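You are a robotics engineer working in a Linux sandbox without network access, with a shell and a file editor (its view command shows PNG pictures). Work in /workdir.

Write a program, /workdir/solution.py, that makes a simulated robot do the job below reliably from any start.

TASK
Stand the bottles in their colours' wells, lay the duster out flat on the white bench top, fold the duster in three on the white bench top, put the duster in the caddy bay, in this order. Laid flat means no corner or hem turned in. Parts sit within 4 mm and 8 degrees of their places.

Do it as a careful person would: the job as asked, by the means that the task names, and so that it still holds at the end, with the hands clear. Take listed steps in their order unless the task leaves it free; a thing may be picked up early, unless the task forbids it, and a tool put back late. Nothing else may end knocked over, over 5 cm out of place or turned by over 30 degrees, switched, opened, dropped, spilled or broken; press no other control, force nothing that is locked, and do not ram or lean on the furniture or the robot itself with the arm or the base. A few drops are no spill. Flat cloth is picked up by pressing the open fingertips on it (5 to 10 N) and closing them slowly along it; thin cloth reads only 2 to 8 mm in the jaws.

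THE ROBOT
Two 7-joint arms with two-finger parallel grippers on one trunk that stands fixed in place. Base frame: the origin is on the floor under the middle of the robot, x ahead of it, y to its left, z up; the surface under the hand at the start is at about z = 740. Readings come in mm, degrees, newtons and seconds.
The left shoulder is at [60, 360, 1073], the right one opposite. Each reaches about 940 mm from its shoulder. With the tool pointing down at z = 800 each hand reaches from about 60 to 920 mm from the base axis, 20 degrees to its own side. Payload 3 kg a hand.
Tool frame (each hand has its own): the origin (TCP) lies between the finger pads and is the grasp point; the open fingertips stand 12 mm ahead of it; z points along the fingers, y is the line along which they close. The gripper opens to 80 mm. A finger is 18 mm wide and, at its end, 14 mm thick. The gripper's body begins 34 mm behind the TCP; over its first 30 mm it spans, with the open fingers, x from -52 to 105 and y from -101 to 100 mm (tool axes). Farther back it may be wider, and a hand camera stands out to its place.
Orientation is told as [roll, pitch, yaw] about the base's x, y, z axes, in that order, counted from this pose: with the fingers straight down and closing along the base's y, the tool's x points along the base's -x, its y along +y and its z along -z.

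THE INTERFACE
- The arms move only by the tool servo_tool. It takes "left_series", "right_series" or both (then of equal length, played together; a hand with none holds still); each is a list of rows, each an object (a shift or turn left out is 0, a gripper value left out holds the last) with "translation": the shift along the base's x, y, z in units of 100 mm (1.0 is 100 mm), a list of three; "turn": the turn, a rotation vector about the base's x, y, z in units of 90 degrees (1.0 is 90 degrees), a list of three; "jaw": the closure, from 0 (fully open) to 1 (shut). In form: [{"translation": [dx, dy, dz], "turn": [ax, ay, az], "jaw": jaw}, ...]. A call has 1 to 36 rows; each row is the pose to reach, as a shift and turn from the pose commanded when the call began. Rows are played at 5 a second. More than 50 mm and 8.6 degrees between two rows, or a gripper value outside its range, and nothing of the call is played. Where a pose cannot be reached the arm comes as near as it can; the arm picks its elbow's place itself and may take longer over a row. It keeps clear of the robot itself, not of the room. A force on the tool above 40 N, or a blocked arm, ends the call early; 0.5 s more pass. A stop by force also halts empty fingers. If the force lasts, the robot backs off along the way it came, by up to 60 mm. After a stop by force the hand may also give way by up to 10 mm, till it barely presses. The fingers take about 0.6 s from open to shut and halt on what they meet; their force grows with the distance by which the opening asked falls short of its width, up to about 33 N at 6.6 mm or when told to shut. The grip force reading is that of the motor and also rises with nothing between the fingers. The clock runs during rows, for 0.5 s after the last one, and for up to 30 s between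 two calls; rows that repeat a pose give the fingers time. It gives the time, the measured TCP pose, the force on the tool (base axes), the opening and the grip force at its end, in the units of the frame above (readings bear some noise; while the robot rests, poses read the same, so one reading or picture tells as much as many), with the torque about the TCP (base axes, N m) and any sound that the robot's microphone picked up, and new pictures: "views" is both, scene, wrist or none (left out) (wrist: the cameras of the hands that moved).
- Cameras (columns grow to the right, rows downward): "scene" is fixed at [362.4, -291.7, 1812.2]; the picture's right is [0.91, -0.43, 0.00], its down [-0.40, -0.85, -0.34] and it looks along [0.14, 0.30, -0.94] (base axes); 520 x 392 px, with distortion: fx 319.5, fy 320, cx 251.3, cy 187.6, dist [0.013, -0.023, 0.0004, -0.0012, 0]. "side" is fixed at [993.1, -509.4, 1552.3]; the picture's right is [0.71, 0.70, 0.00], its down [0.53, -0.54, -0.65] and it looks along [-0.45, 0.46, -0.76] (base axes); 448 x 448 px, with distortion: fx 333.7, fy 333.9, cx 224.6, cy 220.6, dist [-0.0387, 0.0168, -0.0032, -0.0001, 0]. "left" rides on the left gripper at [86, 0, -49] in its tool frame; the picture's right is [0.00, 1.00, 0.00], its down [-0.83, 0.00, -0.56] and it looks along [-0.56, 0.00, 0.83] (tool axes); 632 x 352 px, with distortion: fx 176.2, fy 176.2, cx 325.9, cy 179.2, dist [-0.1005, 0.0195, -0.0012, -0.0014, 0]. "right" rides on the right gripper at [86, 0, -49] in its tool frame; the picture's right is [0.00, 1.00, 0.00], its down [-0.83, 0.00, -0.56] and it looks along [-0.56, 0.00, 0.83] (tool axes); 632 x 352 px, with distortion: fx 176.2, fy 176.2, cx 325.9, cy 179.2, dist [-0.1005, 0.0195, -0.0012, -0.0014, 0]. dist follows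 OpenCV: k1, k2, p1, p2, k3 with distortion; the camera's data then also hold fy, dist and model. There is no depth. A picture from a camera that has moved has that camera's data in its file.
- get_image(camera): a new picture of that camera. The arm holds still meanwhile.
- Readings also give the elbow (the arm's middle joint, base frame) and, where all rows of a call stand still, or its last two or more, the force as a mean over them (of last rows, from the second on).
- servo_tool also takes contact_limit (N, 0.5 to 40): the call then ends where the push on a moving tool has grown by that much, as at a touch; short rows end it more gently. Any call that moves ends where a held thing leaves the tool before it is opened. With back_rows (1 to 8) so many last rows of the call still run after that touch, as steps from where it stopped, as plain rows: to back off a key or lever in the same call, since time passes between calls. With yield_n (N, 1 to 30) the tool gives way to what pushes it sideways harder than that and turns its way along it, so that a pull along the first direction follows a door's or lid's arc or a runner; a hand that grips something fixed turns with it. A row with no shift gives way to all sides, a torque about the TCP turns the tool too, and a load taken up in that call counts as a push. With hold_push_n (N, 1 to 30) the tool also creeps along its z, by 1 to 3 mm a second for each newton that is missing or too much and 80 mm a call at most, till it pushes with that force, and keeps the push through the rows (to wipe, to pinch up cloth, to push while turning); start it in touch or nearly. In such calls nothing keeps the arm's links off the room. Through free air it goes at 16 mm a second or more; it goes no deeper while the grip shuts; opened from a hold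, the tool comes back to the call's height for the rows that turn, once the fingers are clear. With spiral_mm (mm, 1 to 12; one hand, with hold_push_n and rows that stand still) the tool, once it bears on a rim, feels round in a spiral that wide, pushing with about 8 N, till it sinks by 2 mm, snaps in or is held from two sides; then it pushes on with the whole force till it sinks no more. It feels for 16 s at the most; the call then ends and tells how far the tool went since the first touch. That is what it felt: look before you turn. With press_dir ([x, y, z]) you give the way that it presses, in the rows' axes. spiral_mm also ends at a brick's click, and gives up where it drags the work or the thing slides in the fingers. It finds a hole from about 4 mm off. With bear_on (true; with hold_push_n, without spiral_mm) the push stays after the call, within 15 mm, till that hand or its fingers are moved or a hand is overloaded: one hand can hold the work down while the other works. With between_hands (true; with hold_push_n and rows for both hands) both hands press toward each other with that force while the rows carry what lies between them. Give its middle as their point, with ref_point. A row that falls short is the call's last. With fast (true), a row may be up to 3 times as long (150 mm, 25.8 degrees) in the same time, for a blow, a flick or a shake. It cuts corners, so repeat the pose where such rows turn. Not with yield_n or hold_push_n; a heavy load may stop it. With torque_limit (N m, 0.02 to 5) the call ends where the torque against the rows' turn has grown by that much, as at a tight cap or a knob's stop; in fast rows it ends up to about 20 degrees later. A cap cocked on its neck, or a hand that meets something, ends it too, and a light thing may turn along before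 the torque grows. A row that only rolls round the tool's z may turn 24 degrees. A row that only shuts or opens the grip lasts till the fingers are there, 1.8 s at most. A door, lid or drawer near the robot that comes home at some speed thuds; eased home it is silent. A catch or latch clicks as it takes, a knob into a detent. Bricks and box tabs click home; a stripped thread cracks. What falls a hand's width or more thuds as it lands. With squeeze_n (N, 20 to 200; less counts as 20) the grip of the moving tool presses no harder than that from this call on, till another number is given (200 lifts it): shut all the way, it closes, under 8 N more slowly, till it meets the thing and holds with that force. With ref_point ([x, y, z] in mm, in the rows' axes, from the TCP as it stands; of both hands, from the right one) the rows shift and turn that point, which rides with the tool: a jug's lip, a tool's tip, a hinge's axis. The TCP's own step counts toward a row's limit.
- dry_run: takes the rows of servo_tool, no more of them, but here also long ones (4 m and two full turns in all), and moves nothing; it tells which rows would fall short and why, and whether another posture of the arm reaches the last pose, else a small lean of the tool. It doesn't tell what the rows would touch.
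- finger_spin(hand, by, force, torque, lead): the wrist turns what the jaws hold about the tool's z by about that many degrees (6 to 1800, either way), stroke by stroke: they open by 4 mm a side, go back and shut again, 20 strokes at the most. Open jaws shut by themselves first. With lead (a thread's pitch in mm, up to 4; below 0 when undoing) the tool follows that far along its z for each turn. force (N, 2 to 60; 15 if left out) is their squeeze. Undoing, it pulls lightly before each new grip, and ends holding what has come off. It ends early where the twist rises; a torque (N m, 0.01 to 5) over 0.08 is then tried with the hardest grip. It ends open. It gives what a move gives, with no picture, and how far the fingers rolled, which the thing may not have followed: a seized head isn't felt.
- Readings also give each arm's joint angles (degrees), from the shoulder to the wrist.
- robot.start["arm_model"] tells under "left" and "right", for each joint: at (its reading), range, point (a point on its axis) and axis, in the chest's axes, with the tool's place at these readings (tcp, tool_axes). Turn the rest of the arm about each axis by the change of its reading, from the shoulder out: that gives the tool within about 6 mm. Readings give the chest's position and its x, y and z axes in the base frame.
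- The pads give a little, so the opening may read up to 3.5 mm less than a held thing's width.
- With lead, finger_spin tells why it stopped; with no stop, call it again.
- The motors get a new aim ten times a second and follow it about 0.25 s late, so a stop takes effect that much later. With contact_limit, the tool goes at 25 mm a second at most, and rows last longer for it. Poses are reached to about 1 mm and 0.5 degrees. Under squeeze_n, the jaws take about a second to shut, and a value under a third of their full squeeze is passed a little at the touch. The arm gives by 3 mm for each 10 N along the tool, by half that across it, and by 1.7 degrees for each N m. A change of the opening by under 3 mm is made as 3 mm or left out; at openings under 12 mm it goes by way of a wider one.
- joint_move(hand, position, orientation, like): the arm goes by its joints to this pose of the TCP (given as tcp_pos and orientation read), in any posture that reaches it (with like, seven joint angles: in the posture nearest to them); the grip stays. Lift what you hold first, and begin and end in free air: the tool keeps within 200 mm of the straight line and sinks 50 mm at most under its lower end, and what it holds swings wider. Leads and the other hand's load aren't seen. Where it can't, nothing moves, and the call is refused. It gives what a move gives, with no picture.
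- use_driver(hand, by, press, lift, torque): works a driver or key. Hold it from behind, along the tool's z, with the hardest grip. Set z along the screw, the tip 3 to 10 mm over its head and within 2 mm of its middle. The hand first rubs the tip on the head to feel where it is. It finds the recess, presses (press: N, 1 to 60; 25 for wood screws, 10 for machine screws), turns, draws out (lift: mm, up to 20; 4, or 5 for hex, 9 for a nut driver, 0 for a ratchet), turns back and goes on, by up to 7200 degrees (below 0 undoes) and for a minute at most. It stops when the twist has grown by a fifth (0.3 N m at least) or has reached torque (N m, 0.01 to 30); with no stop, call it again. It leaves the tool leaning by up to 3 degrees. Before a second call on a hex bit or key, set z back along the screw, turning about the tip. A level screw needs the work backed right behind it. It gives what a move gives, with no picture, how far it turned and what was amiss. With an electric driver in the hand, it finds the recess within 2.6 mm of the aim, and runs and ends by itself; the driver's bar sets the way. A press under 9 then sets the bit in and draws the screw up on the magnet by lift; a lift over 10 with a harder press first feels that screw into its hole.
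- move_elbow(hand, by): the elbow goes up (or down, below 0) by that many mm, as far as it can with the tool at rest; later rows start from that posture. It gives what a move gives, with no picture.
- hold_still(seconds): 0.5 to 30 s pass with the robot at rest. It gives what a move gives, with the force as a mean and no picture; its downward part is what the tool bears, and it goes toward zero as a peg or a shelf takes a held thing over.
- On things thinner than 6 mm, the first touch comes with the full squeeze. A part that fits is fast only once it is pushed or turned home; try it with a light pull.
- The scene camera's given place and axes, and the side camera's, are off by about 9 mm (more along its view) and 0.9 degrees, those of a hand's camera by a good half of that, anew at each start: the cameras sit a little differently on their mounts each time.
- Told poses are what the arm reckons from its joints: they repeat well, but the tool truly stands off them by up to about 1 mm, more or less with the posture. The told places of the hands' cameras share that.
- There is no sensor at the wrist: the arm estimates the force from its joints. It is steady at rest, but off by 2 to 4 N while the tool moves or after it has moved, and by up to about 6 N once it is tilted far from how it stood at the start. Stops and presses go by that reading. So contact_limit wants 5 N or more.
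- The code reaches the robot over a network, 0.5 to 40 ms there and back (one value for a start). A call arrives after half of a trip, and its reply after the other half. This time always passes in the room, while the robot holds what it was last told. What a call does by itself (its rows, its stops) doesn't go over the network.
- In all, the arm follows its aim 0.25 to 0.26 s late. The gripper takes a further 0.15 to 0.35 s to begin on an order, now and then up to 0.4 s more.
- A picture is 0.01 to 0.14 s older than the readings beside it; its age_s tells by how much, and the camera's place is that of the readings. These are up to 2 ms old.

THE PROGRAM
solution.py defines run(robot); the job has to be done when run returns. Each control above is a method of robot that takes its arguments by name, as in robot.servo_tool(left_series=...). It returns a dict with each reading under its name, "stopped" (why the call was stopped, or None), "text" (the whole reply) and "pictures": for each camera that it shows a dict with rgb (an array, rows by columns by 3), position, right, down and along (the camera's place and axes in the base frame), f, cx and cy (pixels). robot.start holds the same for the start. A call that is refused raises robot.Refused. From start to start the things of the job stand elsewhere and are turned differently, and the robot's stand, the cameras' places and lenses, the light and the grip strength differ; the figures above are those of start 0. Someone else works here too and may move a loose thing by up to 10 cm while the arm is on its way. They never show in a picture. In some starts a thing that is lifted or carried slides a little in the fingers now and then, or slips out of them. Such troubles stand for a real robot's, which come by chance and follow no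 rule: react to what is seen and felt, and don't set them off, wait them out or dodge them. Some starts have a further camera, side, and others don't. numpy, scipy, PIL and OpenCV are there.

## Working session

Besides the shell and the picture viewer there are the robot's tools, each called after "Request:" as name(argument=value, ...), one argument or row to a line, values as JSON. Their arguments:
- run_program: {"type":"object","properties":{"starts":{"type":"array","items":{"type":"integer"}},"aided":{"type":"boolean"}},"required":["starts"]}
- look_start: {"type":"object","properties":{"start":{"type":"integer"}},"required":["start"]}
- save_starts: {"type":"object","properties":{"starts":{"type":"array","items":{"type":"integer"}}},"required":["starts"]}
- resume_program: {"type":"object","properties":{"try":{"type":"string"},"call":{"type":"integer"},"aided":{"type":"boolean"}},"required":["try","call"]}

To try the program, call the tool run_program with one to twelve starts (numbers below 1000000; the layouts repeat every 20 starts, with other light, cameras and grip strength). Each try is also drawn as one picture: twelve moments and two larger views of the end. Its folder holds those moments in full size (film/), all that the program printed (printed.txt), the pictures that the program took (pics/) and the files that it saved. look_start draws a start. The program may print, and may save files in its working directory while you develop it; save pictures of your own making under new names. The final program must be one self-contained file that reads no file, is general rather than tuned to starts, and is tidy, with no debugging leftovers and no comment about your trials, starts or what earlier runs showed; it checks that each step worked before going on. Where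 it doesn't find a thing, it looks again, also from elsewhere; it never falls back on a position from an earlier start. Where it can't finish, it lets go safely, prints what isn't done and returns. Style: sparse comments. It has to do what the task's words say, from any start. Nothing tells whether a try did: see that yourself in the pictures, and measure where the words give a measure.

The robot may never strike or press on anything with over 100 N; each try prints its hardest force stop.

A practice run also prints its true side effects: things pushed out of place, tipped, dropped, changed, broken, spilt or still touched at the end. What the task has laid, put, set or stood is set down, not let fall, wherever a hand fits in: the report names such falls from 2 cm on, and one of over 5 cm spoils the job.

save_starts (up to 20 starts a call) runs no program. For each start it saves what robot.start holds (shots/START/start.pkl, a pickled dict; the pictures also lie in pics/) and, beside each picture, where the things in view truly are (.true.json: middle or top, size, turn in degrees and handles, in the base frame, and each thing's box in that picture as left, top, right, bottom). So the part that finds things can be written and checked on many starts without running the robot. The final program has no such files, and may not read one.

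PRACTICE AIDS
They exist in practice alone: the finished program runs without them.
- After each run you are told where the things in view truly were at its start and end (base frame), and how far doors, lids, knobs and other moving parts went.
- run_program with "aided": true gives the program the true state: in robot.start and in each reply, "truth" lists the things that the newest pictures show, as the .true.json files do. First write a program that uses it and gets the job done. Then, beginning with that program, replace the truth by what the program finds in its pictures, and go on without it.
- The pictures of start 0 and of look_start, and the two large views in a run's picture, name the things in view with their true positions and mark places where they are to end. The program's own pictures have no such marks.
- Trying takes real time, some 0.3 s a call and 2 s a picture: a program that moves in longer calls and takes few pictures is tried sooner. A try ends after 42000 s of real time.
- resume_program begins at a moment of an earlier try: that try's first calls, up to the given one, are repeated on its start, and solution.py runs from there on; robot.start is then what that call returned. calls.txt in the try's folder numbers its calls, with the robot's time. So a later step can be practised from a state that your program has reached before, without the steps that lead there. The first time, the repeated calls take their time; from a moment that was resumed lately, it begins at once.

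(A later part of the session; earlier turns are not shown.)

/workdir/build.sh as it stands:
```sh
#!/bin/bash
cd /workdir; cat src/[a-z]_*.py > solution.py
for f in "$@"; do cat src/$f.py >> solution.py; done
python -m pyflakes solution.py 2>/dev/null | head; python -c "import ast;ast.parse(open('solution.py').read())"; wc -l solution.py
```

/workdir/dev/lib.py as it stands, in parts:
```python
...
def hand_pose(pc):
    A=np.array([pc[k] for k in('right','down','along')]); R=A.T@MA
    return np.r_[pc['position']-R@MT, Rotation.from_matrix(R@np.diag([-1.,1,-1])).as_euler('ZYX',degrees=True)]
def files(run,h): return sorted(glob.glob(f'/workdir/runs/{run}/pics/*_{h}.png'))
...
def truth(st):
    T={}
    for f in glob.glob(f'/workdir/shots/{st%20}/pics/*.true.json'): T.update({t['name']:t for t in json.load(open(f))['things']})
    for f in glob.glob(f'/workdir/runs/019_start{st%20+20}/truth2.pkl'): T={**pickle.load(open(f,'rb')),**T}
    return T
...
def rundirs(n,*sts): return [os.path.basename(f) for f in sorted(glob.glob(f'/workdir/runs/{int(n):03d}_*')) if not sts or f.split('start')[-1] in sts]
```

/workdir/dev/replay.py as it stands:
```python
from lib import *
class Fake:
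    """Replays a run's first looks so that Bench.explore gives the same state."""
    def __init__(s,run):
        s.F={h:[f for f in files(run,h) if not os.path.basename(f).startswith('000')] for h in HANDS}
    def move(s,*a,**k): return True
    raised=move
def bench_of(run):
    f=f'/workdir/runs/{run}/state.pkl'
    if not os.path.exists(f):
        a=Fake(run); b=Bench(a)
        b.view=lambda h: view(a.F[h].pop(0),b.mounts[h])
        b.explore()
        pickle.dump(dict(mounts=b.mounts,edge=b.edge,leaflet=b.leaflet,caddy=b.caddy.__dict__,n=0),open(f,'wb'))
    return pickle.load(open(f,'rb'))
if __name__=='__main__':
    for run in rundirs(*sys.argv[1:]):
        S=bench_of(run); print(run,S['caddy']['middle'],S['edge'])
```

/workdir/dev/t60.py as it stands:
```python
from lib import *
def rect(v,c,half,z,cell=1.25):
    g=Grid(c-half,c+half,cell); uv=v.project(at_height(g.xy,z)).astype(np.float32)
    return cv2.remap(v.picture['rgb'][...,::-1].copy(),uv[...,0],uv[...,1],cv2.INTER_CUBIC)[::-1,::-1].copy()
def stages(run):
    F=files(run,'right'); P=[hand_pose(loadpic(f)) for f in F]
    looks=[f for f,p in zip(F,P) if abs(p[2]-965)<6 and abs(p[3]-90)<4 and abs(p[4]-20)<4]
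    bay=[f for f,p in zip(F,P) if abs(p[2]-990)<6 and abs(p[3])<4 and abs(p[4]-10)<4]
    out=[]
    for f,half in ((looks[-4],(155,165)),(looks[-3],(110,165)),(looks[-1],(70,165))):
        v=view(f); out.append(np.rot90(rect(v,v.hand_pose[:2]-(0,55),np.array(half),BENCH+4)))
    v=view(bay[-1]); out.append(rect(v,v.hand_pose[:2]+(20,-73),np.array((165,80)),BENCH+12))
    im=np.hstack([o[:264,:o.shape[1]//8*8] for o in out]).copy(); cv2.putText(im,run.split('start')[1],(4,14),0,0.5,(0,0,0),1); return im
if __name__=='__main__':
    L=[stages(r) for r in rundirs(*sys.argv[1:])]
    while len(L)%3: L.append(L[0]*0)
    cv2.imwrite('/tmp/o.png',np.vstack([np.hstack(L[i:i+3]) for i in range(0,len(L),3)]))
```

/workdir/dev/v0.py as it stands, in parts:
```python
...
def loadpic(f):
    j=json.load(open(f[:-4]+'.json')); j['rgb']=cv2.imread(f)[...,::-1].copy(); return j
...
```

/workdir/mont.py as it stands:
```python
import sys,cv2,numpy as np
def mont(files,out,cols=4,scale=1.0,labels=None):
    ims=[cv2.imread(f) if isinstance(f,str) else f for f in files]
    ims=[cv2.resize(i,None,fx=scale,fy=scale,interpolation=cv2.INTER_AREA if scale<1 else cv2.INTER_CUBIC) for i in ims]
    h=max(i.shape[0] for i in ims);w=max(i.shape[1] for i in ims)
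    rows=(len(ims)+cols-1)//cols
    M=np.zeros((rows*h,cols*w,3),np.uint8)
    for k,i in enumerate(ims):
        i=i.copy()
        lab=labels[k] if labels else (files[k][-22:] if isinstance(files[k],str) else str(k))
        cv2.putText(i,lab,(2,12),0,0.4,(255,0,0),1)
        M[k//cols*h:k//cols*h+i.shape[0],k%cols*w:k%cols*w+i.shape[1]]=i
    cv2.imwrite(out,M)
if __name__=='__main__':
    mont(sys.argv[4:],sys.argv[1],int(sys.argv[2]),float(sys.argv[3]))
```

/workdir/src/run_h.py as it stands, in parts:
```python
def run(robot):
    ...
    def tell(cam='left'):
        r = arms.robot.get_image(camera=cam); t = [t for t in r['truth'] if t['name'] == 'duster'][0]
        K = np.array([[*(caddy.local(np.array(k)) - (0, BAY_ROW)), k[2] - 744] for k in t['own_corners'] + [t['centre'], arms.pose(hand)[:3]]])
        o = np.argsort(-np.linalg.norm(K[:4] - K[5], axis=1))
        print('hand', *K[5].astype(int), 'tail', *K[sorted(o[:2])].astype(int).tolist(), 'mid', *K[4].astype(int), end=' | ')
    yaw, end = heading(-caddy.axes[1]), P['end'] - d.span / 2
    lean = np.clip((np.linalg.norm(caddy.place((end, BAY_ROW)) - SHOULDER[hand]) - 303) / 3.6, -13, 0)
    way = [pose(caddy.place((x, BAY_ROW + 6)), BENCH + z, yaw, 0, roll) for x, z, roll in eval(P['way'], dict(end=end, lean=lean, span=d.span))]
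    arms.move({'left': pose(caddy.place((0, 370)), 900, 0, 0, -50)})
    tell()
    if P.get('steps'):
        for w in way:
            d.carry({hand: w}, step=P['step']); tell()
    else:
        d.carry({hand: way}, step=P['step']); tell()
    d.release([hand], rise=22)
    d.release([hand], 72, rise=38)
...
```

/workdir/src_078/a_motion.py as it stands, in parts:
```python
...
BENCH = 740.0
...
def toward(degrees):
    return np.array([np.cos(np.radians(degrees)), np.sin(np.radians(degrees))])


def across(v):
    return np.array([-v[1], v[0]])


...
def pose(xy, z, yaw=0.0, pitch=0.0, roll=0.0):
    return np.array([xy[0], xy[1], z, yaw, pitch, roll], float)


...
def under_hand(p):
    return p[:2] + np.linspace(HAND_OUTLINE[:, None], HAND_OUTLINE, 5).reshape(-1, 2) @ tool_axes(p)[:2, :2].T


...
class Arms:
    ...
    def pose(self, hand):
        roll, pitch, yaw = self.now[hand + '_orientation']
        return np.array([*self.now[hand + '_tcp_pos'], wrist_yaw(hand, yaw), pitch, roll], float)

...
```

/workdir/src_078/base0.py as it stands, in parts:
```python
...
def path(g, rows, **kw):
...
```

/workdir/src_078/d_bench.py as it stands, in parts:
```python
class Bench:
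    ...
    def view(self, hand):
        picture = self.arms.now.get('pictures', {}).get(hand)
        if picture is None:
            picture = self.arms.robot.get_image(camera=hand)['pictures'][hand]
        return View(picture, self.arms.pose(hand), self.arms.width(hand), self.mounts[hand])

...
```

```bash
cd /workdir/dev; cat lib.py | head -60; ls ../runs/079_start266/pics | head -40
```

```text
import sys,glob,json,pickle,time,os
sys.path.insert(0,'/workdir')
exec(''.join(open(f).read() for f in sorted(glob.glob('/workdir/src/[a-z]_*.py'))))
from mont import mont
np.set_printoptions(precision=2,suppress=True,linewidth=190)
_s=pickle.load(open('/workdir/shots/3/start.pkl','rb'))
def _mount():
    ts=[];Ms=[]
    for i in range(20):
        s=pickle.load(open(f'/workdir/shots/{i}/start.pkl','rb'))
        for h in HANDS:
            r,p,y=s[h+'_orientation']; R=tool_axes(np.r_[0,0,0,y,p,r]); pc=s['pictures'][h]
            ts.append((pc['position']-np.array(s[h+'_tcp_pos']))@R); Ms.append(np.array([pc[k] for k in('right','down','along')])@R)
    return np.mean(ts,0),np.mean(Ms,0)
MT,MA=_mount()
def loadpic(f):
    j=json.load(open(f[:-4]+'.json')); j['rgb']=cv2.imread(f)[...,::-1].copy(); j['position']=np.array(j['position']); return j
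def hand_pose(pc):
    A=np.array([pc[k] for k in('right','down','along')]); R=A.T@MA
    return np.r_[pc['position']-R@MT, Rotation.from_matrix(R@np.diag([-1.,1,-1])).as_euler('ZYX',degrees=True)]
def files(run,h): return sorted(glob.glob(f'/workdir/runs/{run}/pics/*_{h}.png'))
def view(f,m=np.zeros(6),opening=80):
    pc=loadpic(f); return View(pc,hand_pose(pc),opening,m)
def views(run,h):
    V=[view(f) for f in files(run,h)]; pads=find_pads(V[:4])
    m=least_squares(lambda m:mount_error(V[0],pads,m),np.zeros(6)).x
    return [view(f,m) for f in files(run,h)],pads,m
NAMES=dict(blue='glass cleaner bottle',red='bath cleaner bottle',yellow='wood polish bottle',green='air freshener bottle')
def truth(st):
    T={}
    for f in glob.glob(f'/workdir/shots/{st%20}/pics/*.true.json'): T.update({t['name']:t for t in json.load(open(f))['things']})
    for f in glob.glob(f'/workdir/runs/019_start{st%20+20}/truth2.pkl'): T={**pickle.load(open(f,'rb')),**T}
    return T
def load(run,name):
    pc,hp,w,m,T=pickle.load(open(glob.glob(f'/workdir/runs/{run}/v{name}.pkl')[0],'rb'))
    pc['rgb']=cv2.imdecode(pc['rgb'],1)[...,::-1].copy(); v=View(pc,hp,w,m); v.T=T; return v
def rundirs(n,*sts): return [os.path.basename(f) for f in sorted(glob.glob(f'/workdir/runs/{int(n):03d}_*')) if not sts or f.split('start')[-1] in sts]
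312_left.json
312_left.png
314_left.json
314_left.png
316_left.json
316_left.png
318_left.json
318_left.png
320_left.json
320_left.png
322_left.json
322_left.png
324_left.json
324_left.png
326_left.json
326_left.png
338_right.json
338_right.png
339_right.json
339_right.png
```

```bash
cd /workdir/dev; cat > t90.py <<'EOF'
from t60 import *
R=[]
for n in sys.argv[1:]:
    run=rundirs(n)[0]
    L=[cv2.resize(cv2.imread(f)[20:260,220:430],None,fx=1.08,fy=1.08,interpolation=cv2.INTER_CUBIC)[:256] for f in files(run,'left')]
    F=files(run,'right'); v=view(F[-2]); im=rect(v,v.hand_pose[:2]+(20,-73),np.array((165,80)),BENCH+12,1.28)[:256,:124].copy()
    R.append(np.hstack(L+[im]))
w=max(r.shape[1] for r in R)
cv2.imwrite('/tmp/o.png',np.vstack([np.pad(r,((0,0),(0,w-r.shape[1]),(0,0))) for r in R]))
EOF
python t90.py 79 80 81 82
```

```text
(no output)
```

View /tmp/o.png

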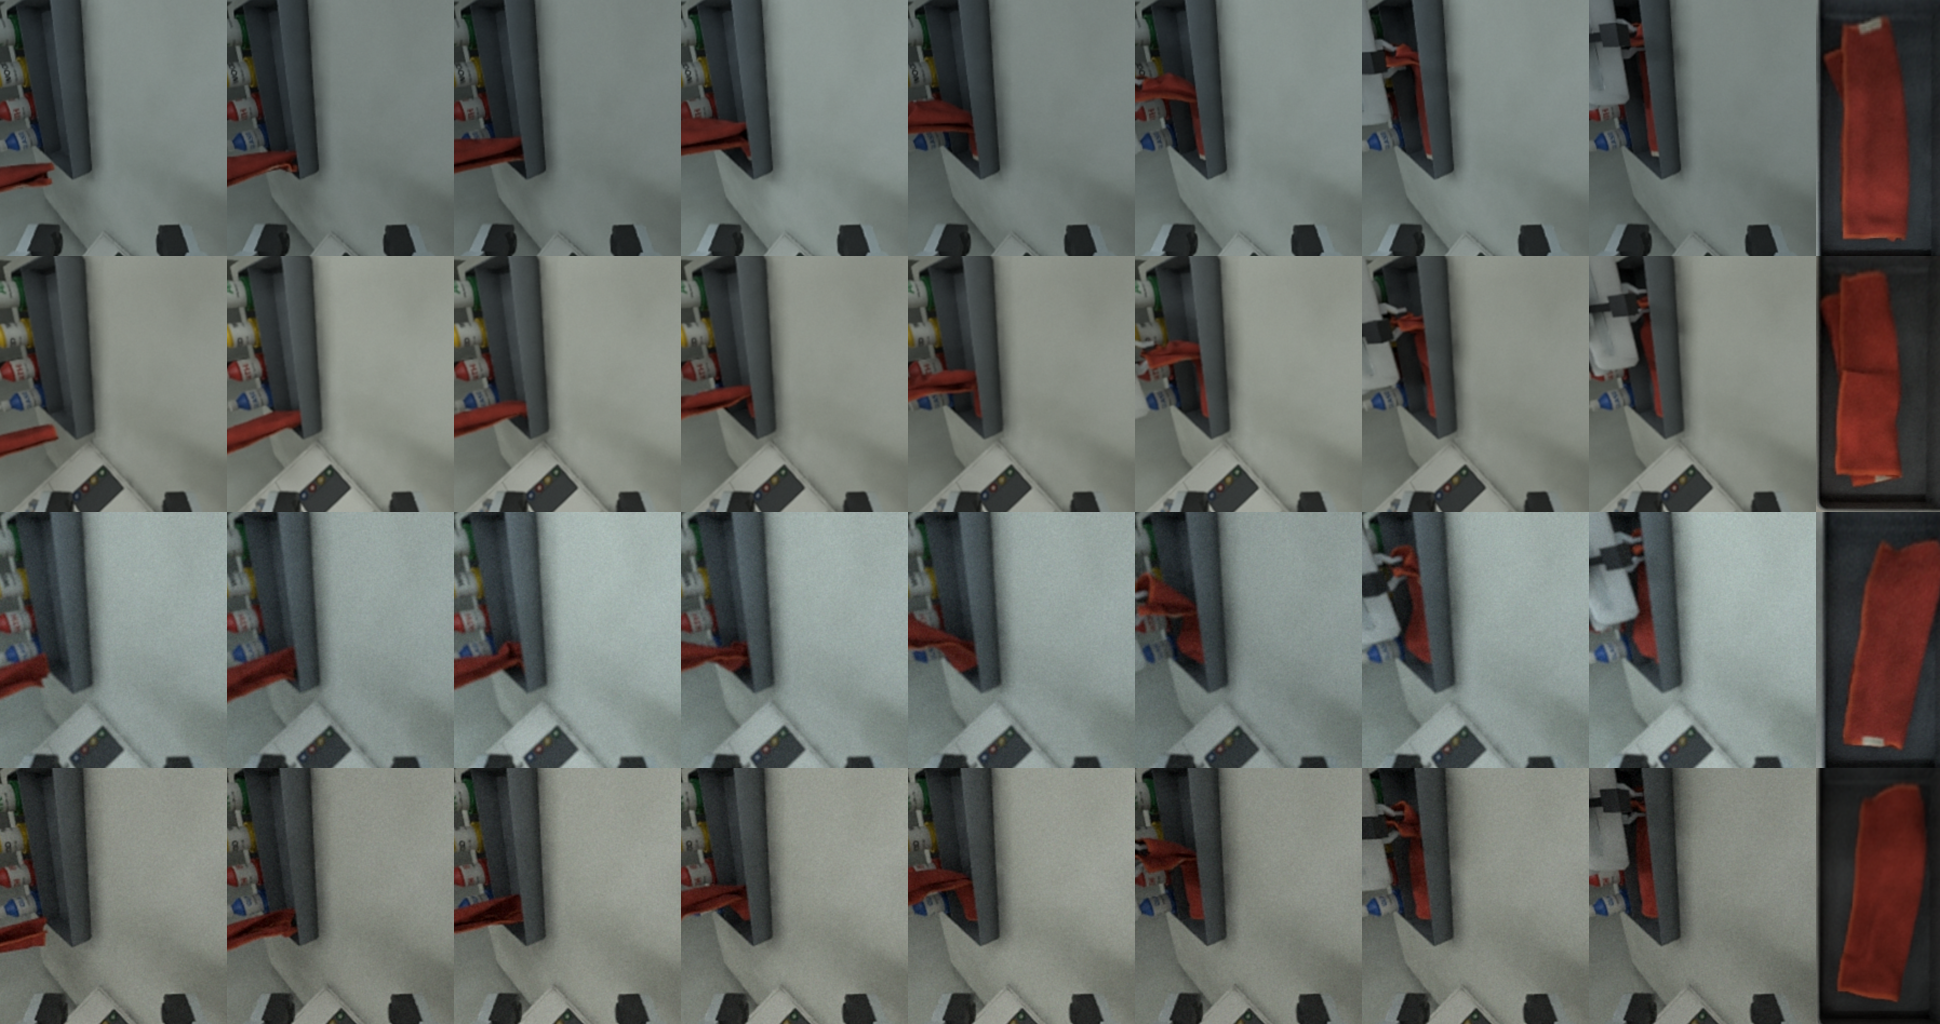

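```bash
cd /workdir; cat > dev/par.json <<'EOF'
{"runs":["078_start263","078_start264","078_start266","078_start268","078_start271"],"end":36,"step":12,"steps":1,
"way":"[(185,330,0),(185,270,0),(140,225,0),(90,175,lean/3),(20,110,lean/2),(end+28,55,lean),(end,32,lean)]"}
EOF
sed -i 's/pose(caddy.place((0, 370)), 900, 0, 0, -50)/pose(caddy.place((110, 330)), 960, 0, 15, -45)/' src/run_h.py; ./build.sh debug exp run_h
```

```text
1824 solution.py
```

Request:
resume_program(
  try="078_start268",
  call=255,
  aided=true,
)

```text
start 268: the program ran to its end; ended at 641 s after 28 calls; force stops 0; side effects: none; picture: runs/083_start268/film.png
truly, at the start (base frame, mm): glass cleaner bottle middle [546.0, 294.0, 818.0], turned -12.0 degrees; bath cleaner bottle middle [801.0, 349.0, 818.0], turned -156.0 degrees; wood polish bottle middle [567.0, 383.0, 818.0], turned 20.0 degrees; air freshener bottle middle [677.0, 252.0, 818.0], turned 51.0 degrees; duster middle [573.0, 108.0, 755.0], its own corners [[589.0, 142.0, 742.0], [671.0, 48.0, 742.0], [567.0, -18.0, 742.0], [459.0, 121.0, 748.0]], 44% lying open; white bench top top [795.0, -100.0, 740.0], turned -90.0 degrees; caddy bay top [625.0, -363.0, 744.0], turned -90.0 degrees; caddy middle [625.0, -400.0, 767.0], turned -90.0 degrees
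truly, at the end (base frame, mm): glass cleaner bottle middle [741.0, -475.0, 822.0], turned -9.0 degrees; bath cleaner bottle middle [664.0, -473.0, 822.0], turned -153.0 degrees; wood polish bottle middle [587.0, -474.0, 822.0], turned 26.0 degrees; air freshener bottle middle [509.0, -474.0, 822.0], turned 45.0 degrees; duster middle [625.0, -367.0, 752.0], its own corners [[755.0, -325.0, 751.0], [748.0, -373.0, 761.0], [499.0, -368.0, 758.0], [496.0, -319.0, 752.0]], 33% lying open; white bench top top [795.0, -100.0, 740.0], turned -90.0 degrees; caddy bay top [625.0, -363.0, 744.0], turned -90.0 degrees; caddy middle [625.0, -400.0, 767.0], turned -90.0 degrees; caddy leaflet middle [1016.0, -62.0, 873.0], turned -94.0 degrees
078_start268 1
hand 120 6 326 tail [117, 44, 82] [137, 13, 86] mid 124 3 208 | hand 184 5 326 tail [194, 46, 82] [212, 15, 87] mid 193 3 208 | hand 184 6 265 tail [177, 44, 22] [196, 13, 25] mid 187 3 147 | hand 140 5 221 tail [174, 28, -2] [198, -7, 3] mid 156 -4 109 | hand 89 6 170 tail [175, 28, -2] [199, -9, 5] mid 129 -6 78 | hand 20 5 106 tail [187, 29, -2] [196, -10, 9] mid 102 -6 51 | hand -71 6 51 tail [151, 36, 8] [143, -11, 17] mid 22 -2 14 | hand -98 5 28 tail [129, 37, 7] [122, -9, 17] mid 0 -3 9 | BAY [-1.  0.] [-0. -4.] 268x89 a178 0.33;
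```

Request:
resume_program(
  try="078_start263",
  call=259,
  aided=true,
)

```text
start 263: the program ran to its end; ended at 676 s after 28 calls; force stops 0; side effects: none; picture: runs/084_start263/film.png
truly, at the start (base frame, mm): glass cleaner bottle middle [556.0, 366.0, 818.0], turned 119.0 degrees; bath cleaner bottle middle [463.0, 292.0, 818.0], turned 82.0 degrees; wood polish bottle middle [276.0, 349.0, 818.0], turned 154.0 degrees; air freshener bottle middle [640.0, 155.0, 818.0], turned -7.0 degrees; duster middle [385.0, 106.0, 755.0], its own corners [[400.0, 152.0, 742.0], [493.0, 65.0, 742.0], [396.0, -5.0, 759.0], [280.0, 101.0, 750.0]], 41% lying open; white bench top top [595.0, -100.0, 740.0], turned -90.0 degrees; caddy bay top [425.0, -363.0, 744.0], turned -90.0 degrees; caddy leaflet middle [768.0, -122.0, 873.0], turned -101.0 degrees; caddy middle [425.0, -400.0, 767.0], turned -90.0 degrees
truly, at the end (base frame, mm): glass cleaner bottle middle [540.0, -475.0, 822.0], turned 119.0 degrees; bath cleaner bottle middle [463.0, -473.0, 822.0], turned 82.0 degrees; wood polish bottle middle [386.0, -473.0, 822.0], turned 154.0 degrees; air freshener bottle middle [309.0, -473.0, 822.0], turned -7.0 degrees; duster middle [433.0, -370.0, 752.0], its own corners [[561.0, -419.0, 757.0], [556.0, -360.0, 775.0], [306.0, -313.0, 767.0], [321.0, -380.0, 761.0]], 35% lying open; white bench top top [595.0, -100.0, 740.0], turned -90.0 degrees; caddy bay top [425.0, -363.0, 744.0], turned -90.0 degrees; caddy middle [425.0, -400.0, 767.0], turned -90.0 degrees; caddy leaflet middle [768.0, -122.0, 873.0], turned -101.0 degrees
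078_start263 0
hand 119 6 325 tail [153, -20, 61] [144, 27, 88] mid 117 -2 202 | hand 185 5 326 tail [234, -18, 63] [221, 28, 90] mid 189 -2 203 | hand 184 6 266 tail [225, -18, 1] [213, 28, 28] mid 185 -1 142 | hand 139 5 221 tail [225, -29, -2] [225, 11, 9] mid 160 -9 106 | hand 89 5 170 tail [226, -30, -1] [234, 2, 12] mid 134 -12 76 | hand 20 6 106 tail [217, -39, 1] [218, 1, 15] mid 104 -12 51 | hand -70 6 51 tail [152, -53, 16] [143, 0, 39] mid 25 -7 14 | hand -99 5 27 tail [131, -54, 14] [125, 4, 30] mid 2 -6 9 | BAY [ 7. -7.] [ 8. -7.] 273x88 a170 0.35;
```

Request:
resume_program(
  try="078_start271",
  call=226,
  aided=true,
)

```text
start 271: the program ran to its end; ended at 602 s after 28 calls; force stops 0; side effects: none; picture: runs/085_start271/film.png
truly, at the start (base frame, mm): glass cleaner bottle middle [327.0, 363.0, 818.0], turned -76.0 degrees; bath cleaner bottle middle [502.0, 230.0, 818.0], turned 71.0 degrees; wood polish bottle middle [531.0, 332.0, 818.0], turned -161.0 degrees; air freshener bottle middle [447.0, 352.0, 818.0], turned -42.0 degrees; duster middle [334.0, 175.0, 754.0], its own corners [[362.0, 176.0, 742.0], [434.0, 99.0, 742.0], [267.0, 57.0, 742.0], [236.0, 226.0, 749.0]], 48% lying open; white bench top top [595.0, 0.0, 740.0], turned -90.0 degrees; caddy bay top [425.0, -263.0, 744.0], turned -90.0 degrees; caddy leaflet middle [757.0, -30.0, 873.0], turned -102.0 degrees; caddy middle [425.0, -300.0, 767.0], turned -90.0 degrees
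truly, at the end (base frame, mm): glass cleaner bottle middle [541.0, -373.0, 822.0], turned -75.0 degrees; bath cleaner bottle middle [464.0, -373.0, 822.0], turned 71.0 degrees; wood polish bottle middle [386.0, -372.0, 822.0], turned -160.0 degrees; air freshener bottle middle [310.0, -375.0, 822.0], turned -43.0 degrees; duster middle [425.0, -247.0, 753.0], its own corners [[554.0, -212.0, 766.0], [557.0, -257.0, 754.0], [303.0, -275.0, 766.0], [300.0, -215.0, 758.0]], 34% lying open; white bench top top [595.0, 0.0, 740.0], turned -90.0 degrees; caddy bay top [425.0, -263.0, 744.0], turned -90.0 degrees; caddy middle [425.0, -300.0, 767.0], turned -90.0 degrees; caddy leaflet middle [757.0, -30.0, 873.0], turned -102.0 degrees
078_start271 1
hand 119 5 326 tail [149, 51, 76] [148, 5, 78] mid 129 16 210 | hand 184 5 325 tail [221, 52, 77] [220, 7, 78] mid 196 15 209 | hand 185 5 265 tail [200, 53, 15] [208, 5, 16] mid 191 15 148 | hand 139 6 221 tail [192, 52, -2] [192, 4, -2] mid 156 17 110 | hand 90 6 171 tail [192, 53, -2] [194, 5, -2] mid 130 16 79 | hand 19 5 105 tail [192, 53, -2] [197, 4, 0] mid 101 17 51 | hand -70 6 51 tail [148, 50, 22] [154, 5, 14] mid 25 16 16 | hand -99 5 28 tail [127, 51, 22] [131, 6, 10] mid 1 16 10 | BAY [-1. 18.] [-0. 15.] 270x90 a5 0.34;
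```

Request:
resume_program(
  try="078_start266",
  call=265,
  aided=true,
)

```text
start 266: the program ran to its end; ended at 635 s after 28 calls; force stops 0; side effects: none; picture: runs/086_start266/film.png
truly, at the start (base frame, mm): glass cleaner bottle middle [374.0, 302.0, 818.0], turned -76.0 degrees; bath cleaner bottle middle [570.0, 158.0, 818.0], turned -136.0 degrees; wood polish bottle middle [755.0, 327.0, 818.0], turned -61.0 degrees; air freshener bottle middle [491.0, 305.0, 818.0], turned -178.0 degrees; duster middle [395.0, 160.0, 757.0], its own corners [[417.0, 168.0, 742.0], [485.0, 80.0, 742.0], [358.0, 66.0, 743.0], [295.0, 215.0, 748.0]], 43% lying open; white bench top top [645.0, -50.0, 740.0], turned -90.0 degrees; caddy bay top [475.0, -313.0, 744.0], turned -90.0 degrees; caddy middle [475.0, -350.0, 767.0], turned -90.0 degrees; caddy leaflet middle [871.0, 15.0, 873.0], turned -84.0 degrees
truly, at the end (base frame, mm): glass cleaner bottle middle [591.0, -424.0, 822.0], turned -79.0 degrees; bath cleaner bottle middle [514.0, -424.0, 822.0], turned -136.0 degrees; wood polish bottle middle [438.0, -424.0, 822.0], turned -65.0 degrees; air freshener bottle middle [359.0, -425.0, 822.0], turned 171.0 degrees; duster middle [473.0, -301.0, 752.0], its own corners [[343.0, -333.0, 761.0], [342.0, -272.0, 771.0], [604.0, -259.0, 764.0], [601.0, -320.0, 756.0]], 35% lying open; white bench top top [645.0, -50.0, 740.0], turned -90.0 degrees; caddy bay top [475.0, -313.0, 744.0], turned -90.0 degrees; caddy middle [475.0, -350.0, 767.0], turned -90.0 degrees
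078_start266 1
hand 120 6 326 tail [141, 75, 92] [155, 17, 91] mid 120 16 210 | hand 185 5 326 tail [205, 73, 91] [219, 15, 90] mid 185 14 210 | hand 184 6 265 tail [199, 75, 30] [215, 18, 29] mid 183 16 149 | hand 140 5 221 tail [212, 51, -1] [208, 2, 9] mid 150 12 110 | hand 90 6 171 tail [230, 44, 2] [210, -1, 3] mid 129 11 79 | hand 19 6 104 tail [212, 52, 2] [204, 0, 12] mid 100 11 50 | hand -70 5 51 tail [153, 51, 21] [147, -5, 17] mid 23 11 14 | hand -98 6 28 tail [128, 53, 20] [125, -6, 12] mid -1 11 9 | BAY [-0. 10.] [-5. 11.] 268x85 a5 0.35;
```

```bash
cd /workdir/dev; python t90.py 83 84 85 86
```

```text
(no output)
```

View /tmp/o.png

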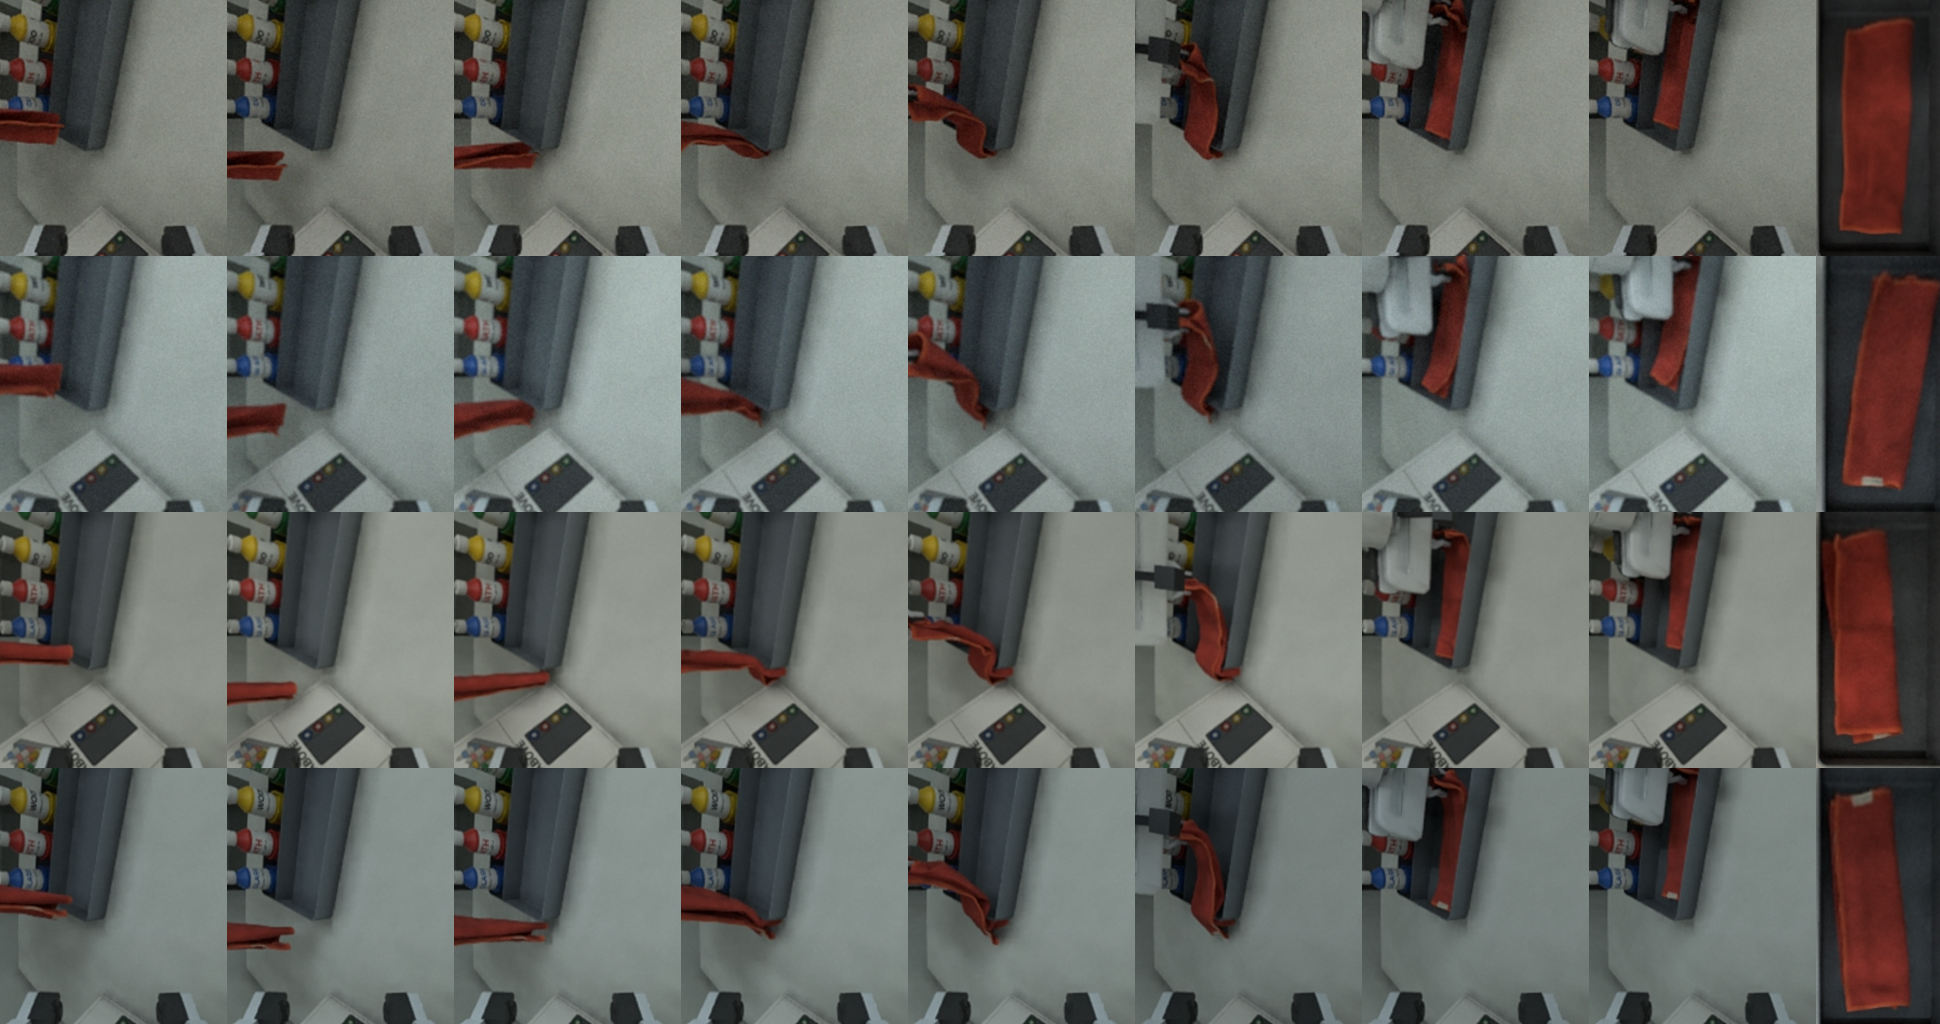

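```bash
cd /workdir/dev; cat > t91.py <<'EOF'
from lib import *
for s in range(20):
    T=truth(s); c=np.array(T['caddy']['centre'][:2]); L=T.get('caddy leaflet')
    if not L: print(s,c,'no leaflet'); continue
    if s==0: print(L); print(T['white bench top'])
    a=toward(L['turn'] if 'turn' in L else L['yaw']); m=np.array(L['centre'][:2]); sz=np.array(L['size'])
    C=np.array([m+i*sz[0]/2*a+j*sz[1]/2*across(a) for i in np.linspace(-1,1,30) for j in (-1,1)])
    P=np.linspace((c[0]-10,max(c[1]+385,0)),c+(185+30,43),50)
    print(s,c,m-c,round(np.linalg.norm(C[:,None]-P,axis=-1).min()))
EOF
python t91.py
cat > par.json <<'EOF'
{"runs":["078_start263","078_start264","078_start266","078_start268","078_start271"],"end":36,"step":12,"steps":0,"centre":1,
"way":"[(180,330,0),(180,272,0),(20,110,lean/2),(end+28,55,lean),(end,32,lean)]"}
EOF
```

```text
{'name': 'caddy leaflet', 'centre': [902.0, 17.0, 873.0], 'size': [420.0, 193.0, 265.0], 'yaw': -85.0, 'tilt': 0, 'foot_top_z': [740.0, 1005.0], 'box': [108, 186, 316, 333]}
{'name': 'white bench top', 'top': [745.0, -100.0, 740.0], 'size': [1280.0, 730.0], 'yaw': -90.0}
0 [ 575. -400.] [327. 417.] 112
1 [ 475. -300.] [390. 361.] 107
2 [ 425. -350.] [304. 361.] 60
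3 [ 425. -400.] [343. 278.] 19
4 [ 575. -400.] [348. 358.] 89
5 [ 575. -350.] [407. 212.] 112
6 [ 475. -350.] [396. 365.] 146
7 [ 475. -300.] [372. 365.] 91
8 [ 625. -400.] no leaflet
9 [ 475. -450.] [371. 221.] 60
10 [ 525. -450.] [399. 354.] 114
11 [ 425. -300.] [332. 270.] 7
12 [ 525. -450.] [386. 224.] 81
13 [ 425. -400.] [313. 191.] 22
14 [ 525. -300.] [374. 348.] 81
15 [ 475. -350.] [362. 214.] 19
16 [ 525. -400.] [374. 208.] 100
17 [ 525. -350.] [324. 184.] 5
18 [ 425. -400.] [322. 294.] 6
19 [ 475. -400.] [319. 247.] 48
```

Request:
resume_program(
  try="078_start268",
  call=255,
  aided=true,
)

```text
start 268: the program ran to its end; ended at 654 s after 24 calls; force stops 0; side effects: none; picture: runs/087_start268/film.png
truly, at the start (base frame, mm): glass cleaner bottle middle [546.0, 294.0, 818.0], turned -12.0 degrees; bath cleaner bottle middle [801.0, 349.0, 818.0], turned -156.0 degrees; wood polish bottle middle [567.0, 383.0, 818.0], turned 20.0 degrees; air freshener bottle middle [677.0, 252.0, 818.0], turned 51.0 degrees; duster middle [573.0, 108.0, 755.0], its own corners [[589.0, 142.0, 742.0], [671.0, 48.0, 742.0], [567.0, -18.0, 742.0], [459.0, 121.0, 748.0]], 44% lying open; white bench top top [795.0, -100.0, 740.0], turned -90.0 degrees; caddy bay top [625.0, -363.0, 744.0], turned -90.0 degrees; caddy middle [625.0, -400.0, 767.0], turned -90.0 degrees
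truly, at the end (base frame, mm): glass cleaner bottle middle [741.0, -475.0, 822.0], turned -9.0 degrees; bath cleaner bottle middle [664.0, -473.0, 822.0], turned -153.0 degrees; wood polish bottle middle [587.0, -474.0, 822.0], turned 26.0 degrees; air freshener bottle middle [509.0, -474.0, 822.0], turned 45.0 degrees; duster middle [626.0, -367.0, 752.0], its own corners [[757.0, -325.0, 749.0], [749.0, -370.0, 760.0], [499.0, -368.0, 761.0], [496.0, -321.0, 755.0]], 35% lying open; white bench top top [795.0, -100.0, 740.0], turned -90.0 degrees; caddy bay top [625.0, -363.0, 744.0], turned -90.0 degrees; caddy middle [625.0, -400.0, 767.0], turned -90.0 degrees; caddy leaflet middle [1016.0, -62.0, 873.0], turned -94.0 degrees
078_start268 1
hand 120 6 326 tail [117, 44, 82] [137, 13, 86] mid 124 3 208 | hand -98 5 29 tail [129, 36, 5] [122, -8, 16] mid 0 -3 9 | BAY [-2. -0.] [-1. -4.] 269x89 a179 0.33; flap 74 BAY [2. 0.] [ 1. -4.] 268x88 a179 0.35; flap 75
```

Request:
resume_program(
  try="078_start263",
  call=259,
  aided=true,
)

```text
start 263: the program ran to its end; ended at 707 s after 31 calls; force stops 0; side effects: none; picture: runs/088_start263/film.png
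truly, at the start (base frame, mm): glass cleaner bottle middle [556.0, 366.0, 818.0], turned 119.0 degrees; bath cleaner bottle middle [463.0, 292.0, 818.0], turned 82.0 degrees; wood polish bottle middle [276.0, 349.0, 818.0], turned 154.0 degrees; air freshener bottle middle [640.0, 155.0, 818.0], turned -7.0 degrees; duster middle [385.0, 106.0, 755.0], its own corners [[400.0, 152.0, 742.0], [493.0, 65.0, 742.0], [396.0, -5.0, 759.0], [280.0, 101.0, 750.0]], 41% lying open; white bench top top [595.0, -100.0, 740.0], turned -90.0 degrees; caddy bay top [425.0, -363.0, 744.0], turned -90.0 degrees; caddy leaflet middle [768.0, -122.0, 873.0], turned -101.0 degrees; caddy middle [425.0, -400.0, 767.0], turned -90.0 degrees
truly, at the end (base frame, mm): glass cleaner bottle middle [540.0, -475.0, 822.0], turned 119.0 degrees; bath cleaner bottle middle [463.0, -473.0, 822.0], turned 82.0 degrees; wood polish bottle middle [386.0, -473.0, 822.0], turned 154.0 degrees; air freshener bottle middle [309.0, -473.0, 822.0], turned -7.0 degrees; duster middle [426.0, -362.0, 752.0], its own corners [[563.0, -383.0, 755.0], [542.0, -334.0, 782.0], [292.0, -320.0, 769.0], [312.0, -380.0, 762.0]], 36% lying open; white bench top top [595.0, -100.0, 740.0], turned -90.0 degrees; caddy bay top [425.0, -363.0, 744.0], turned -90.0 degrees; caddy middle [425.0, -400.0, 767.0], turned -90.0 degrees; caddy leaflet middle [768.0, -122.0, 873.0], turned -101.0 degrees
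078_start263 0
hand 119 6 325 tail [153, -20, 61] [144, 27, 88] mid 117 -2 202 | hand -98 6 28 tail [137, -33, 11] [119, 15, 39] mid 3 -2 10 | BAY [ 2. -2.] [ 3. -3.] 278x93 a172 0.36; flap 73 BAY [ 2. -1.] [ 3. -2.] 279x93 a173 0.35; flap 73 BAY [0. 3.] [1. 1.] 278x94 a177 0.36; flap 73
```

Request:
resume_program(
  try="078_start271",
  call=226,
  aided=true,
)

```text
start 271: the program ran to its end; ended at 634 s after 31 calls; force stops 0; side effects: none; picture: runs/089_start271/film.png
truly, at the start (base frame, mm): glass cleaner bottle middle [327.0, 363.0, 818.0], turned -76.0 degrees; bath cleaner bottle middle [502.0, 230.0, 818.0], turned 71.0 degrees; wood polish bottle middle [531.0, 332.0, 818.0], turned -161.0 degrees; air freshener bottle middle [447.0, 352.0, 818.0], turned -42.0 degrees; duster middle [334.0, 175.0, 754.0], its own corners [[362.0, 176.0, 742.0], [434.0, 99.0, 742.0], [267.0, 57.0, 742.0], [236.0, 226.0, 749.0]], 48% lying open; white bench top top [595.0, 0.0, 740.0], turned -90.0 degrees; caddy bay top [425.0, -263.0, 744.0], turned -90.0 degrees; caddy leaflet middle [757.0, -30.0, 873.0], turned -102.0 degrees; caddy middle [425.0, -300.0, 767.0], turned -90.0 degrees
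truly, at the end (base frame, mm): glass cleaner bottle middle [541.0, -373.0, 822.0], turned -75.0 degrees; bath cleaner bottle middle [464.0, -373.0, 822.0], turned 71.0 degrees; wood polish bottle middle [386.0, -372.0, 822.0], turned -160.0 degrees; air freshener bottle middle [310.0, -375.0, 822.0], turned -43.0 degrees; duster middle [424.0, -263.0, 753.0], its own corners [[560.0, -238.0, 765.0], [556.0, -282.0, 756.0], [297.0, -279.0, 765.0], [302.0, -218.0, 756.0]], 35% lying open; white bench top top [595.0, 0.0, 740.0], turned -90.0 degrees; caddy bay top [425.0, -263.0, 744.0], turned -90.0 degrees; caddy middle [425.0, -300.0, 767.0], turned -90.0 degrees; caddy leaflet middle [757.0, -30.0, 873.0], turned -102.0 degrees
078_start271 1
hand 119 5 326 tail [149, 51, 76] [148, 5, 78] mid 129 16 209 | hand -99 5 28 tail [133, 50, 22] [131, 7, 12] mid 1 16 10 | BAY [ 0. 19.] [-0. 16.] 277x90 a5 0.34; flap 65 BAY [0. 4.] [-1.  1.] 275x93 a1 0.35; flap 64 BAY [-1.  3.] [-2. -0.] 276x94 a0 0.35; flap 64
```

Request:
resume_program(
  try="078_start266",
  call=265,
  aided=true,
)

```text
start 266: the program ran to its end; ended at 649 s after 24 calls; force stops 0; side effects: none; picture: runs/090_start266/film.png
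truly, at the start (base frame, mm): glass cleaner bottle middle [374.0, 302.0, 818.0], turned -76.0 degrees; bath cleaner bottle middle [570.0, 158.0, 818.0], turned -136.0 degrees; wood polish bottle middle [755.0, 327.0, 818.0], turned -61.0 degrees; air freshener bottle middle [491.0, 305.0, 818.0], turned -178.0 degrees; duster middle [395.0, 160.0, 757.0], its own corners [[417.0, 168.0, 742.0], [485.0, 80.0, 742.0], [358.0, 66.0, 743.0], [295.0, 215.0, 748.0]], 43% lying open; white bench top top [645.0, -50.0, 740.0], turned -90.0 degrees; caddy bay top [475.0, -313.0, 744.0], turned -90.0 degrees; caddy middle [475.0, -350.0, 767.0], turned -90.0 degrees; caddy leaflet middle [871.0, 15.0, 873.0], turned -84.0 degrees
truly, at the end (base frame, mm): glass cleaner bottle middle [591.0, -424.0, 822.0], turned -79.0 degrees; bath cleaner bottle middle [514.0, -424.0, 822.0], turned -136.0 degrees; wood polish bottle middle [438.0, -424.0, 822.0], turned -65.0 degrees; air freshener bottle middle [359.0, -425.0, 822.0], turned 171.0 degrees; duster middle [475.0, -311.0, 752.0], its own corners [[344.0, -333.0, 761.0], [348.0, -272.0, 773.0], [609.0, -282.0, 764.0], [603.0, -340.0, 757.0]], 35% lying open; white bench top top [645.0, -50.0, 740.0], turned -90.0 degrees; caddy bay top [475.0, -313.0, 744.0], turned -90.0 degrees; caddy middle [475.0, -350.0, 767.0], turned -90.0 degrees
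078_start266 1
hand 120 6 326 tail [141, 75, 92] [156, 17, 91] mid 120 16 210 | hand -99 4 27 tail [129, 49, 19] [125, -8, 14] mid -1 11 9 | BAY [ 0. 11.] [-5. 11.] 267x85 a5 0.34; flap 65 BAY [2. 1.] [-3.  1.] 268x85 a0 0.35; flap 65
```

```bash
cd /workdir/dev; cat > t92.py <<'EOF'
from t60 import *
L=[]
for n in sys.argv[1:]:
  for run in rundirs(n):
    F=files(run,'right'); P=[hand_pose(loadpic(f)) for f in F]
    for f in [f for f,p in zip(F,P) if abs(p[2]-990)<6 and abs(p[3])<4 and abs(p[4]-10)<4]:
        v=view(f); im=rect(v,v.hand_pose[:2]+(20,-73),np.array((165,80)),BENCH+12,1.0)[:330,:160].copy()
        cv2.putText(im,run.split('start')[1]+' '+os.path.basename(f)[:3],(4,14),0,0.5,(0,255,255),1); L.append(im)
n=min(len(L),12)
while len(L)%n: L.append(L[0]*0)
cv2.imwrite('/tmp/o.png',np.vstack([np.hstack(L[i:i+n]) for i in range(0,len(L),n)]))
EOF
python t92.py 87 88 89 90
```

```text
(no output)
```

View /tmp/o.png

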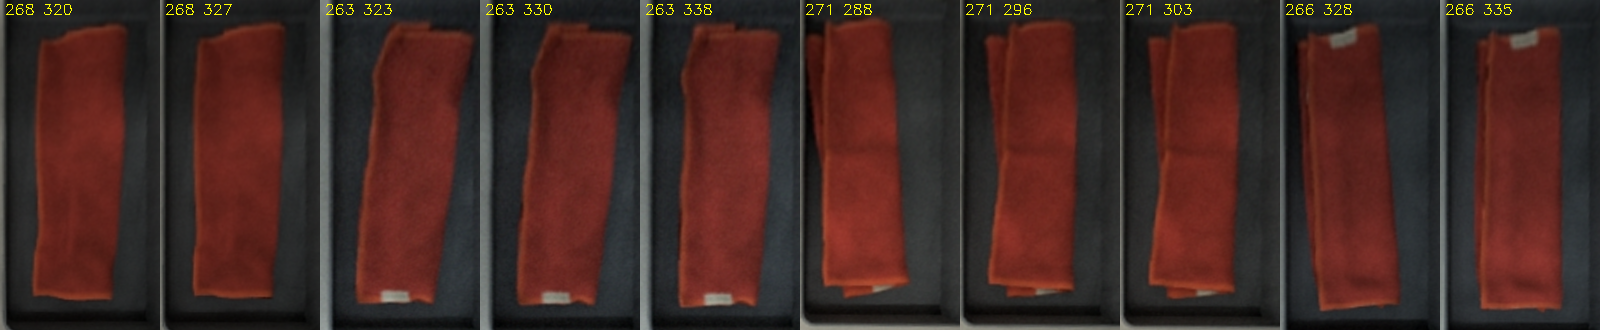

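```bash
cd /workdir/dev; cat > t91.py <<'EOF'
from lib import *
for s in range(20):
    T=truth(s); c=np.array(T['caddy']['centre'][:2]); L=T.get('caddy leaflet')
    if not L: continue
    a=toward(L['yaw']); m=np.array(L['centre'][:2])-c; sz=np.array(L['size'])
    C=np.array([[*(m+i*sz[0]/2*a+j*sz[1]/2*across(a)),265*(1-abs(j))] for i in np.linspace(-1,1,60) for j in np.linspace(-1,1,41)])
    tail=np.array([(x,y,z) for x in (180,205,230) for y in np.linspace(43-45,43+55,5) for z in (0,30,60)])
    travel=np.array([[*(p+(25,0)),60] for p in np.linspace((-10,max(385,-c[1])),(60,43),50)])
    hand=np.array([[*(h),z+34] for x,z in np.linspace((180,272),(20,110),20) for h in under_hand(pose((x,43),0,-90))])
    d=lambda P: round(np.linalg.norm(C[:,None]-P,axis=-1).min())
    print(s,'corner',(m+sz[0]/2*a-sz[1]/2*across(a)).round(),'tail',d(tail),'travel',d(travel),'hand',d(hand[::3]))
EOF
python t91.py
```

```text
0 corner [249. 199.] tail 103 travel 200 hand 145
1 corner [258. 171.] tail 78 travel 205 hand 116
2 corner [219. 146.] tail 49 travel 163 hand 88
3 corner [208.  90.] tail 5 travel 142 hand 45
4 corner [255. 146.] tail 55 travel 196 hand 110
5 corner [333.  -7.] tail 91 travel 249 hand 146
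6 corner [322. 146.] tail 104 travel 260 hand 165
7 corner [234. 180.] tail 81 travel 183 hand 102
9 corner [274.  11.] tail 45 travel 199 hand 100
10 corner [285. 153.] tail 78 travel 224 hand 129
11 corner [194.  85.] tail 4 travel 128 hand 35
12 corner [297.  11.] tail 64 travel 219 hand 118
13 corner [247. -30.] tail 2 travel 161 hand 64
14 corner [230. 168.] tail 68 travel 177 hand 89
15 corner [230.  24.] tail 1 travel 159 hand 61
16 corner [335. -20.] tail 71 travel 213 hand 132
17 corner [203. -13.] tail 2 travel 137 hand 45
18 corner [178. 114.] tail 12 travel 118 hand 27
19 corner [268.  22.] tail 22 travel 179 hand 85
```

```bash
cd /workdir/dev; cat > par.json <<'EOF'
{"runs":["078_start263","078_start264","078_start266","078_start268","078_start271"],"end":37,"step":12,"steps":0,"centre":0,
"way":"[(172,330,0),(172,272,0),(end+28,55,lean),(end,32,lean)]"}
EOF
ls -t *.py | head -20; cat t80.py
```

```text
t91.py
t92.py
t90.py
t84.py
t86.py
t85.py
t83.py
t80.py
t82.py
t81.py
t72.py
t71.py
t70.py
t69.py
t68.py
t67.py
t66.py
t65.py
t64.py
replay.py
from lib import *
from t40 import caddy_of
from t60 import rect
from replay import bench_of
from multiprocessing import Pool
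def reach(self,direction):
    start=self.outline[(self.inward @ direction > 0.9)&(np.abs((self.outline-self.middle)@self.long_axis)<self.length/2-25)]
    rays = start + np.arange(8, 130)[:, None, None] * direction
    ended = (self.grid.read(blur(self.hem_map, 1.5), rays) > 0.5) | ~self.grid.read(self.mask, rays)
    return 8 + np.cumprod(~ended, 0).sum(0)
def one(run):
    S=bench_of(run); c=caddy_of(run); F=files(run,'right'); P=[hand_pose(loadpic(f)) for f in F]; out=[]; prev=None; took=False
    for f,p in zip(F,P):
        if abs(p[2]-965)<6 and abs(p[3]-90)<4 and abs(p[4]-20)<4:
            v=view(f,S['mounts']['right'])
            try: d=Duster([v],p[:2]-(0,55),c)
            except Retry: continue
            o=d.openness()
            if prev is not None and took:
                po=prev.openness(); st=None
                if po>0.93 and 0.5<o<0.8: st=0
                if 0.6<po<0.8 and o<0.5 and prev.area>0.87*prev.length*prev.width: st=1
                if st is not None:
                    r=reach(d,(1-2*st,0)); 
                    out.append(dict(run=run,f=os.path.basename(f)[:3],st=st,L=d.length,W=d.width,r=np.percentile(r,(2,5,50,80)),im=rect(v,d.middle,165,BENCH+4,2.0)))
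            prev=d; took=False
        elif p[2]<850: took=True
    return out
if __name__=='__main__':
    runs=sum((rundirs(n) for n in sys.argv[1:]),[])
    with Pool(6) as p: R=sum(p.map(one,runs),[])
    pickle.dump(R,open('/tmp/folds.pkl','wb'))
    for st in (0,1):
        Q=sorted([r for r in R if r['st']==st],key=lambda r:r['r'][1]/(270 if r['L']<272 else 243))
        print(st,len(Q),' | '.join(f"{r['run'][-3:]} L{r['L']:.0f} {r['r'][1]:.0f}/{r['r'][2]:.0f}" for r in Q))
        L=[]
        for r in Q[:24]:
            im=r['im'][:165,:165].copy(); cv2.putText(im,f"{r['run'][-3:]} {r['r'][1]:.0f}/{r['r'][2]:.0f}",(2,12),0,0.45,(255,0,0),1); L.append(im)
        while len(L)%12: L.append(L[0]*0)
        cv2.imwrite(f'/tmp/f{st}.png',np.vstack([np.hstack(L[i:i+12]) for i in range(0,len(L),12)]))
    cv2.imwrite('/tmp/o.png',np.vstack([cv2.imread(f'/tmp/f{st}.png') for st in (0,1)]))
```

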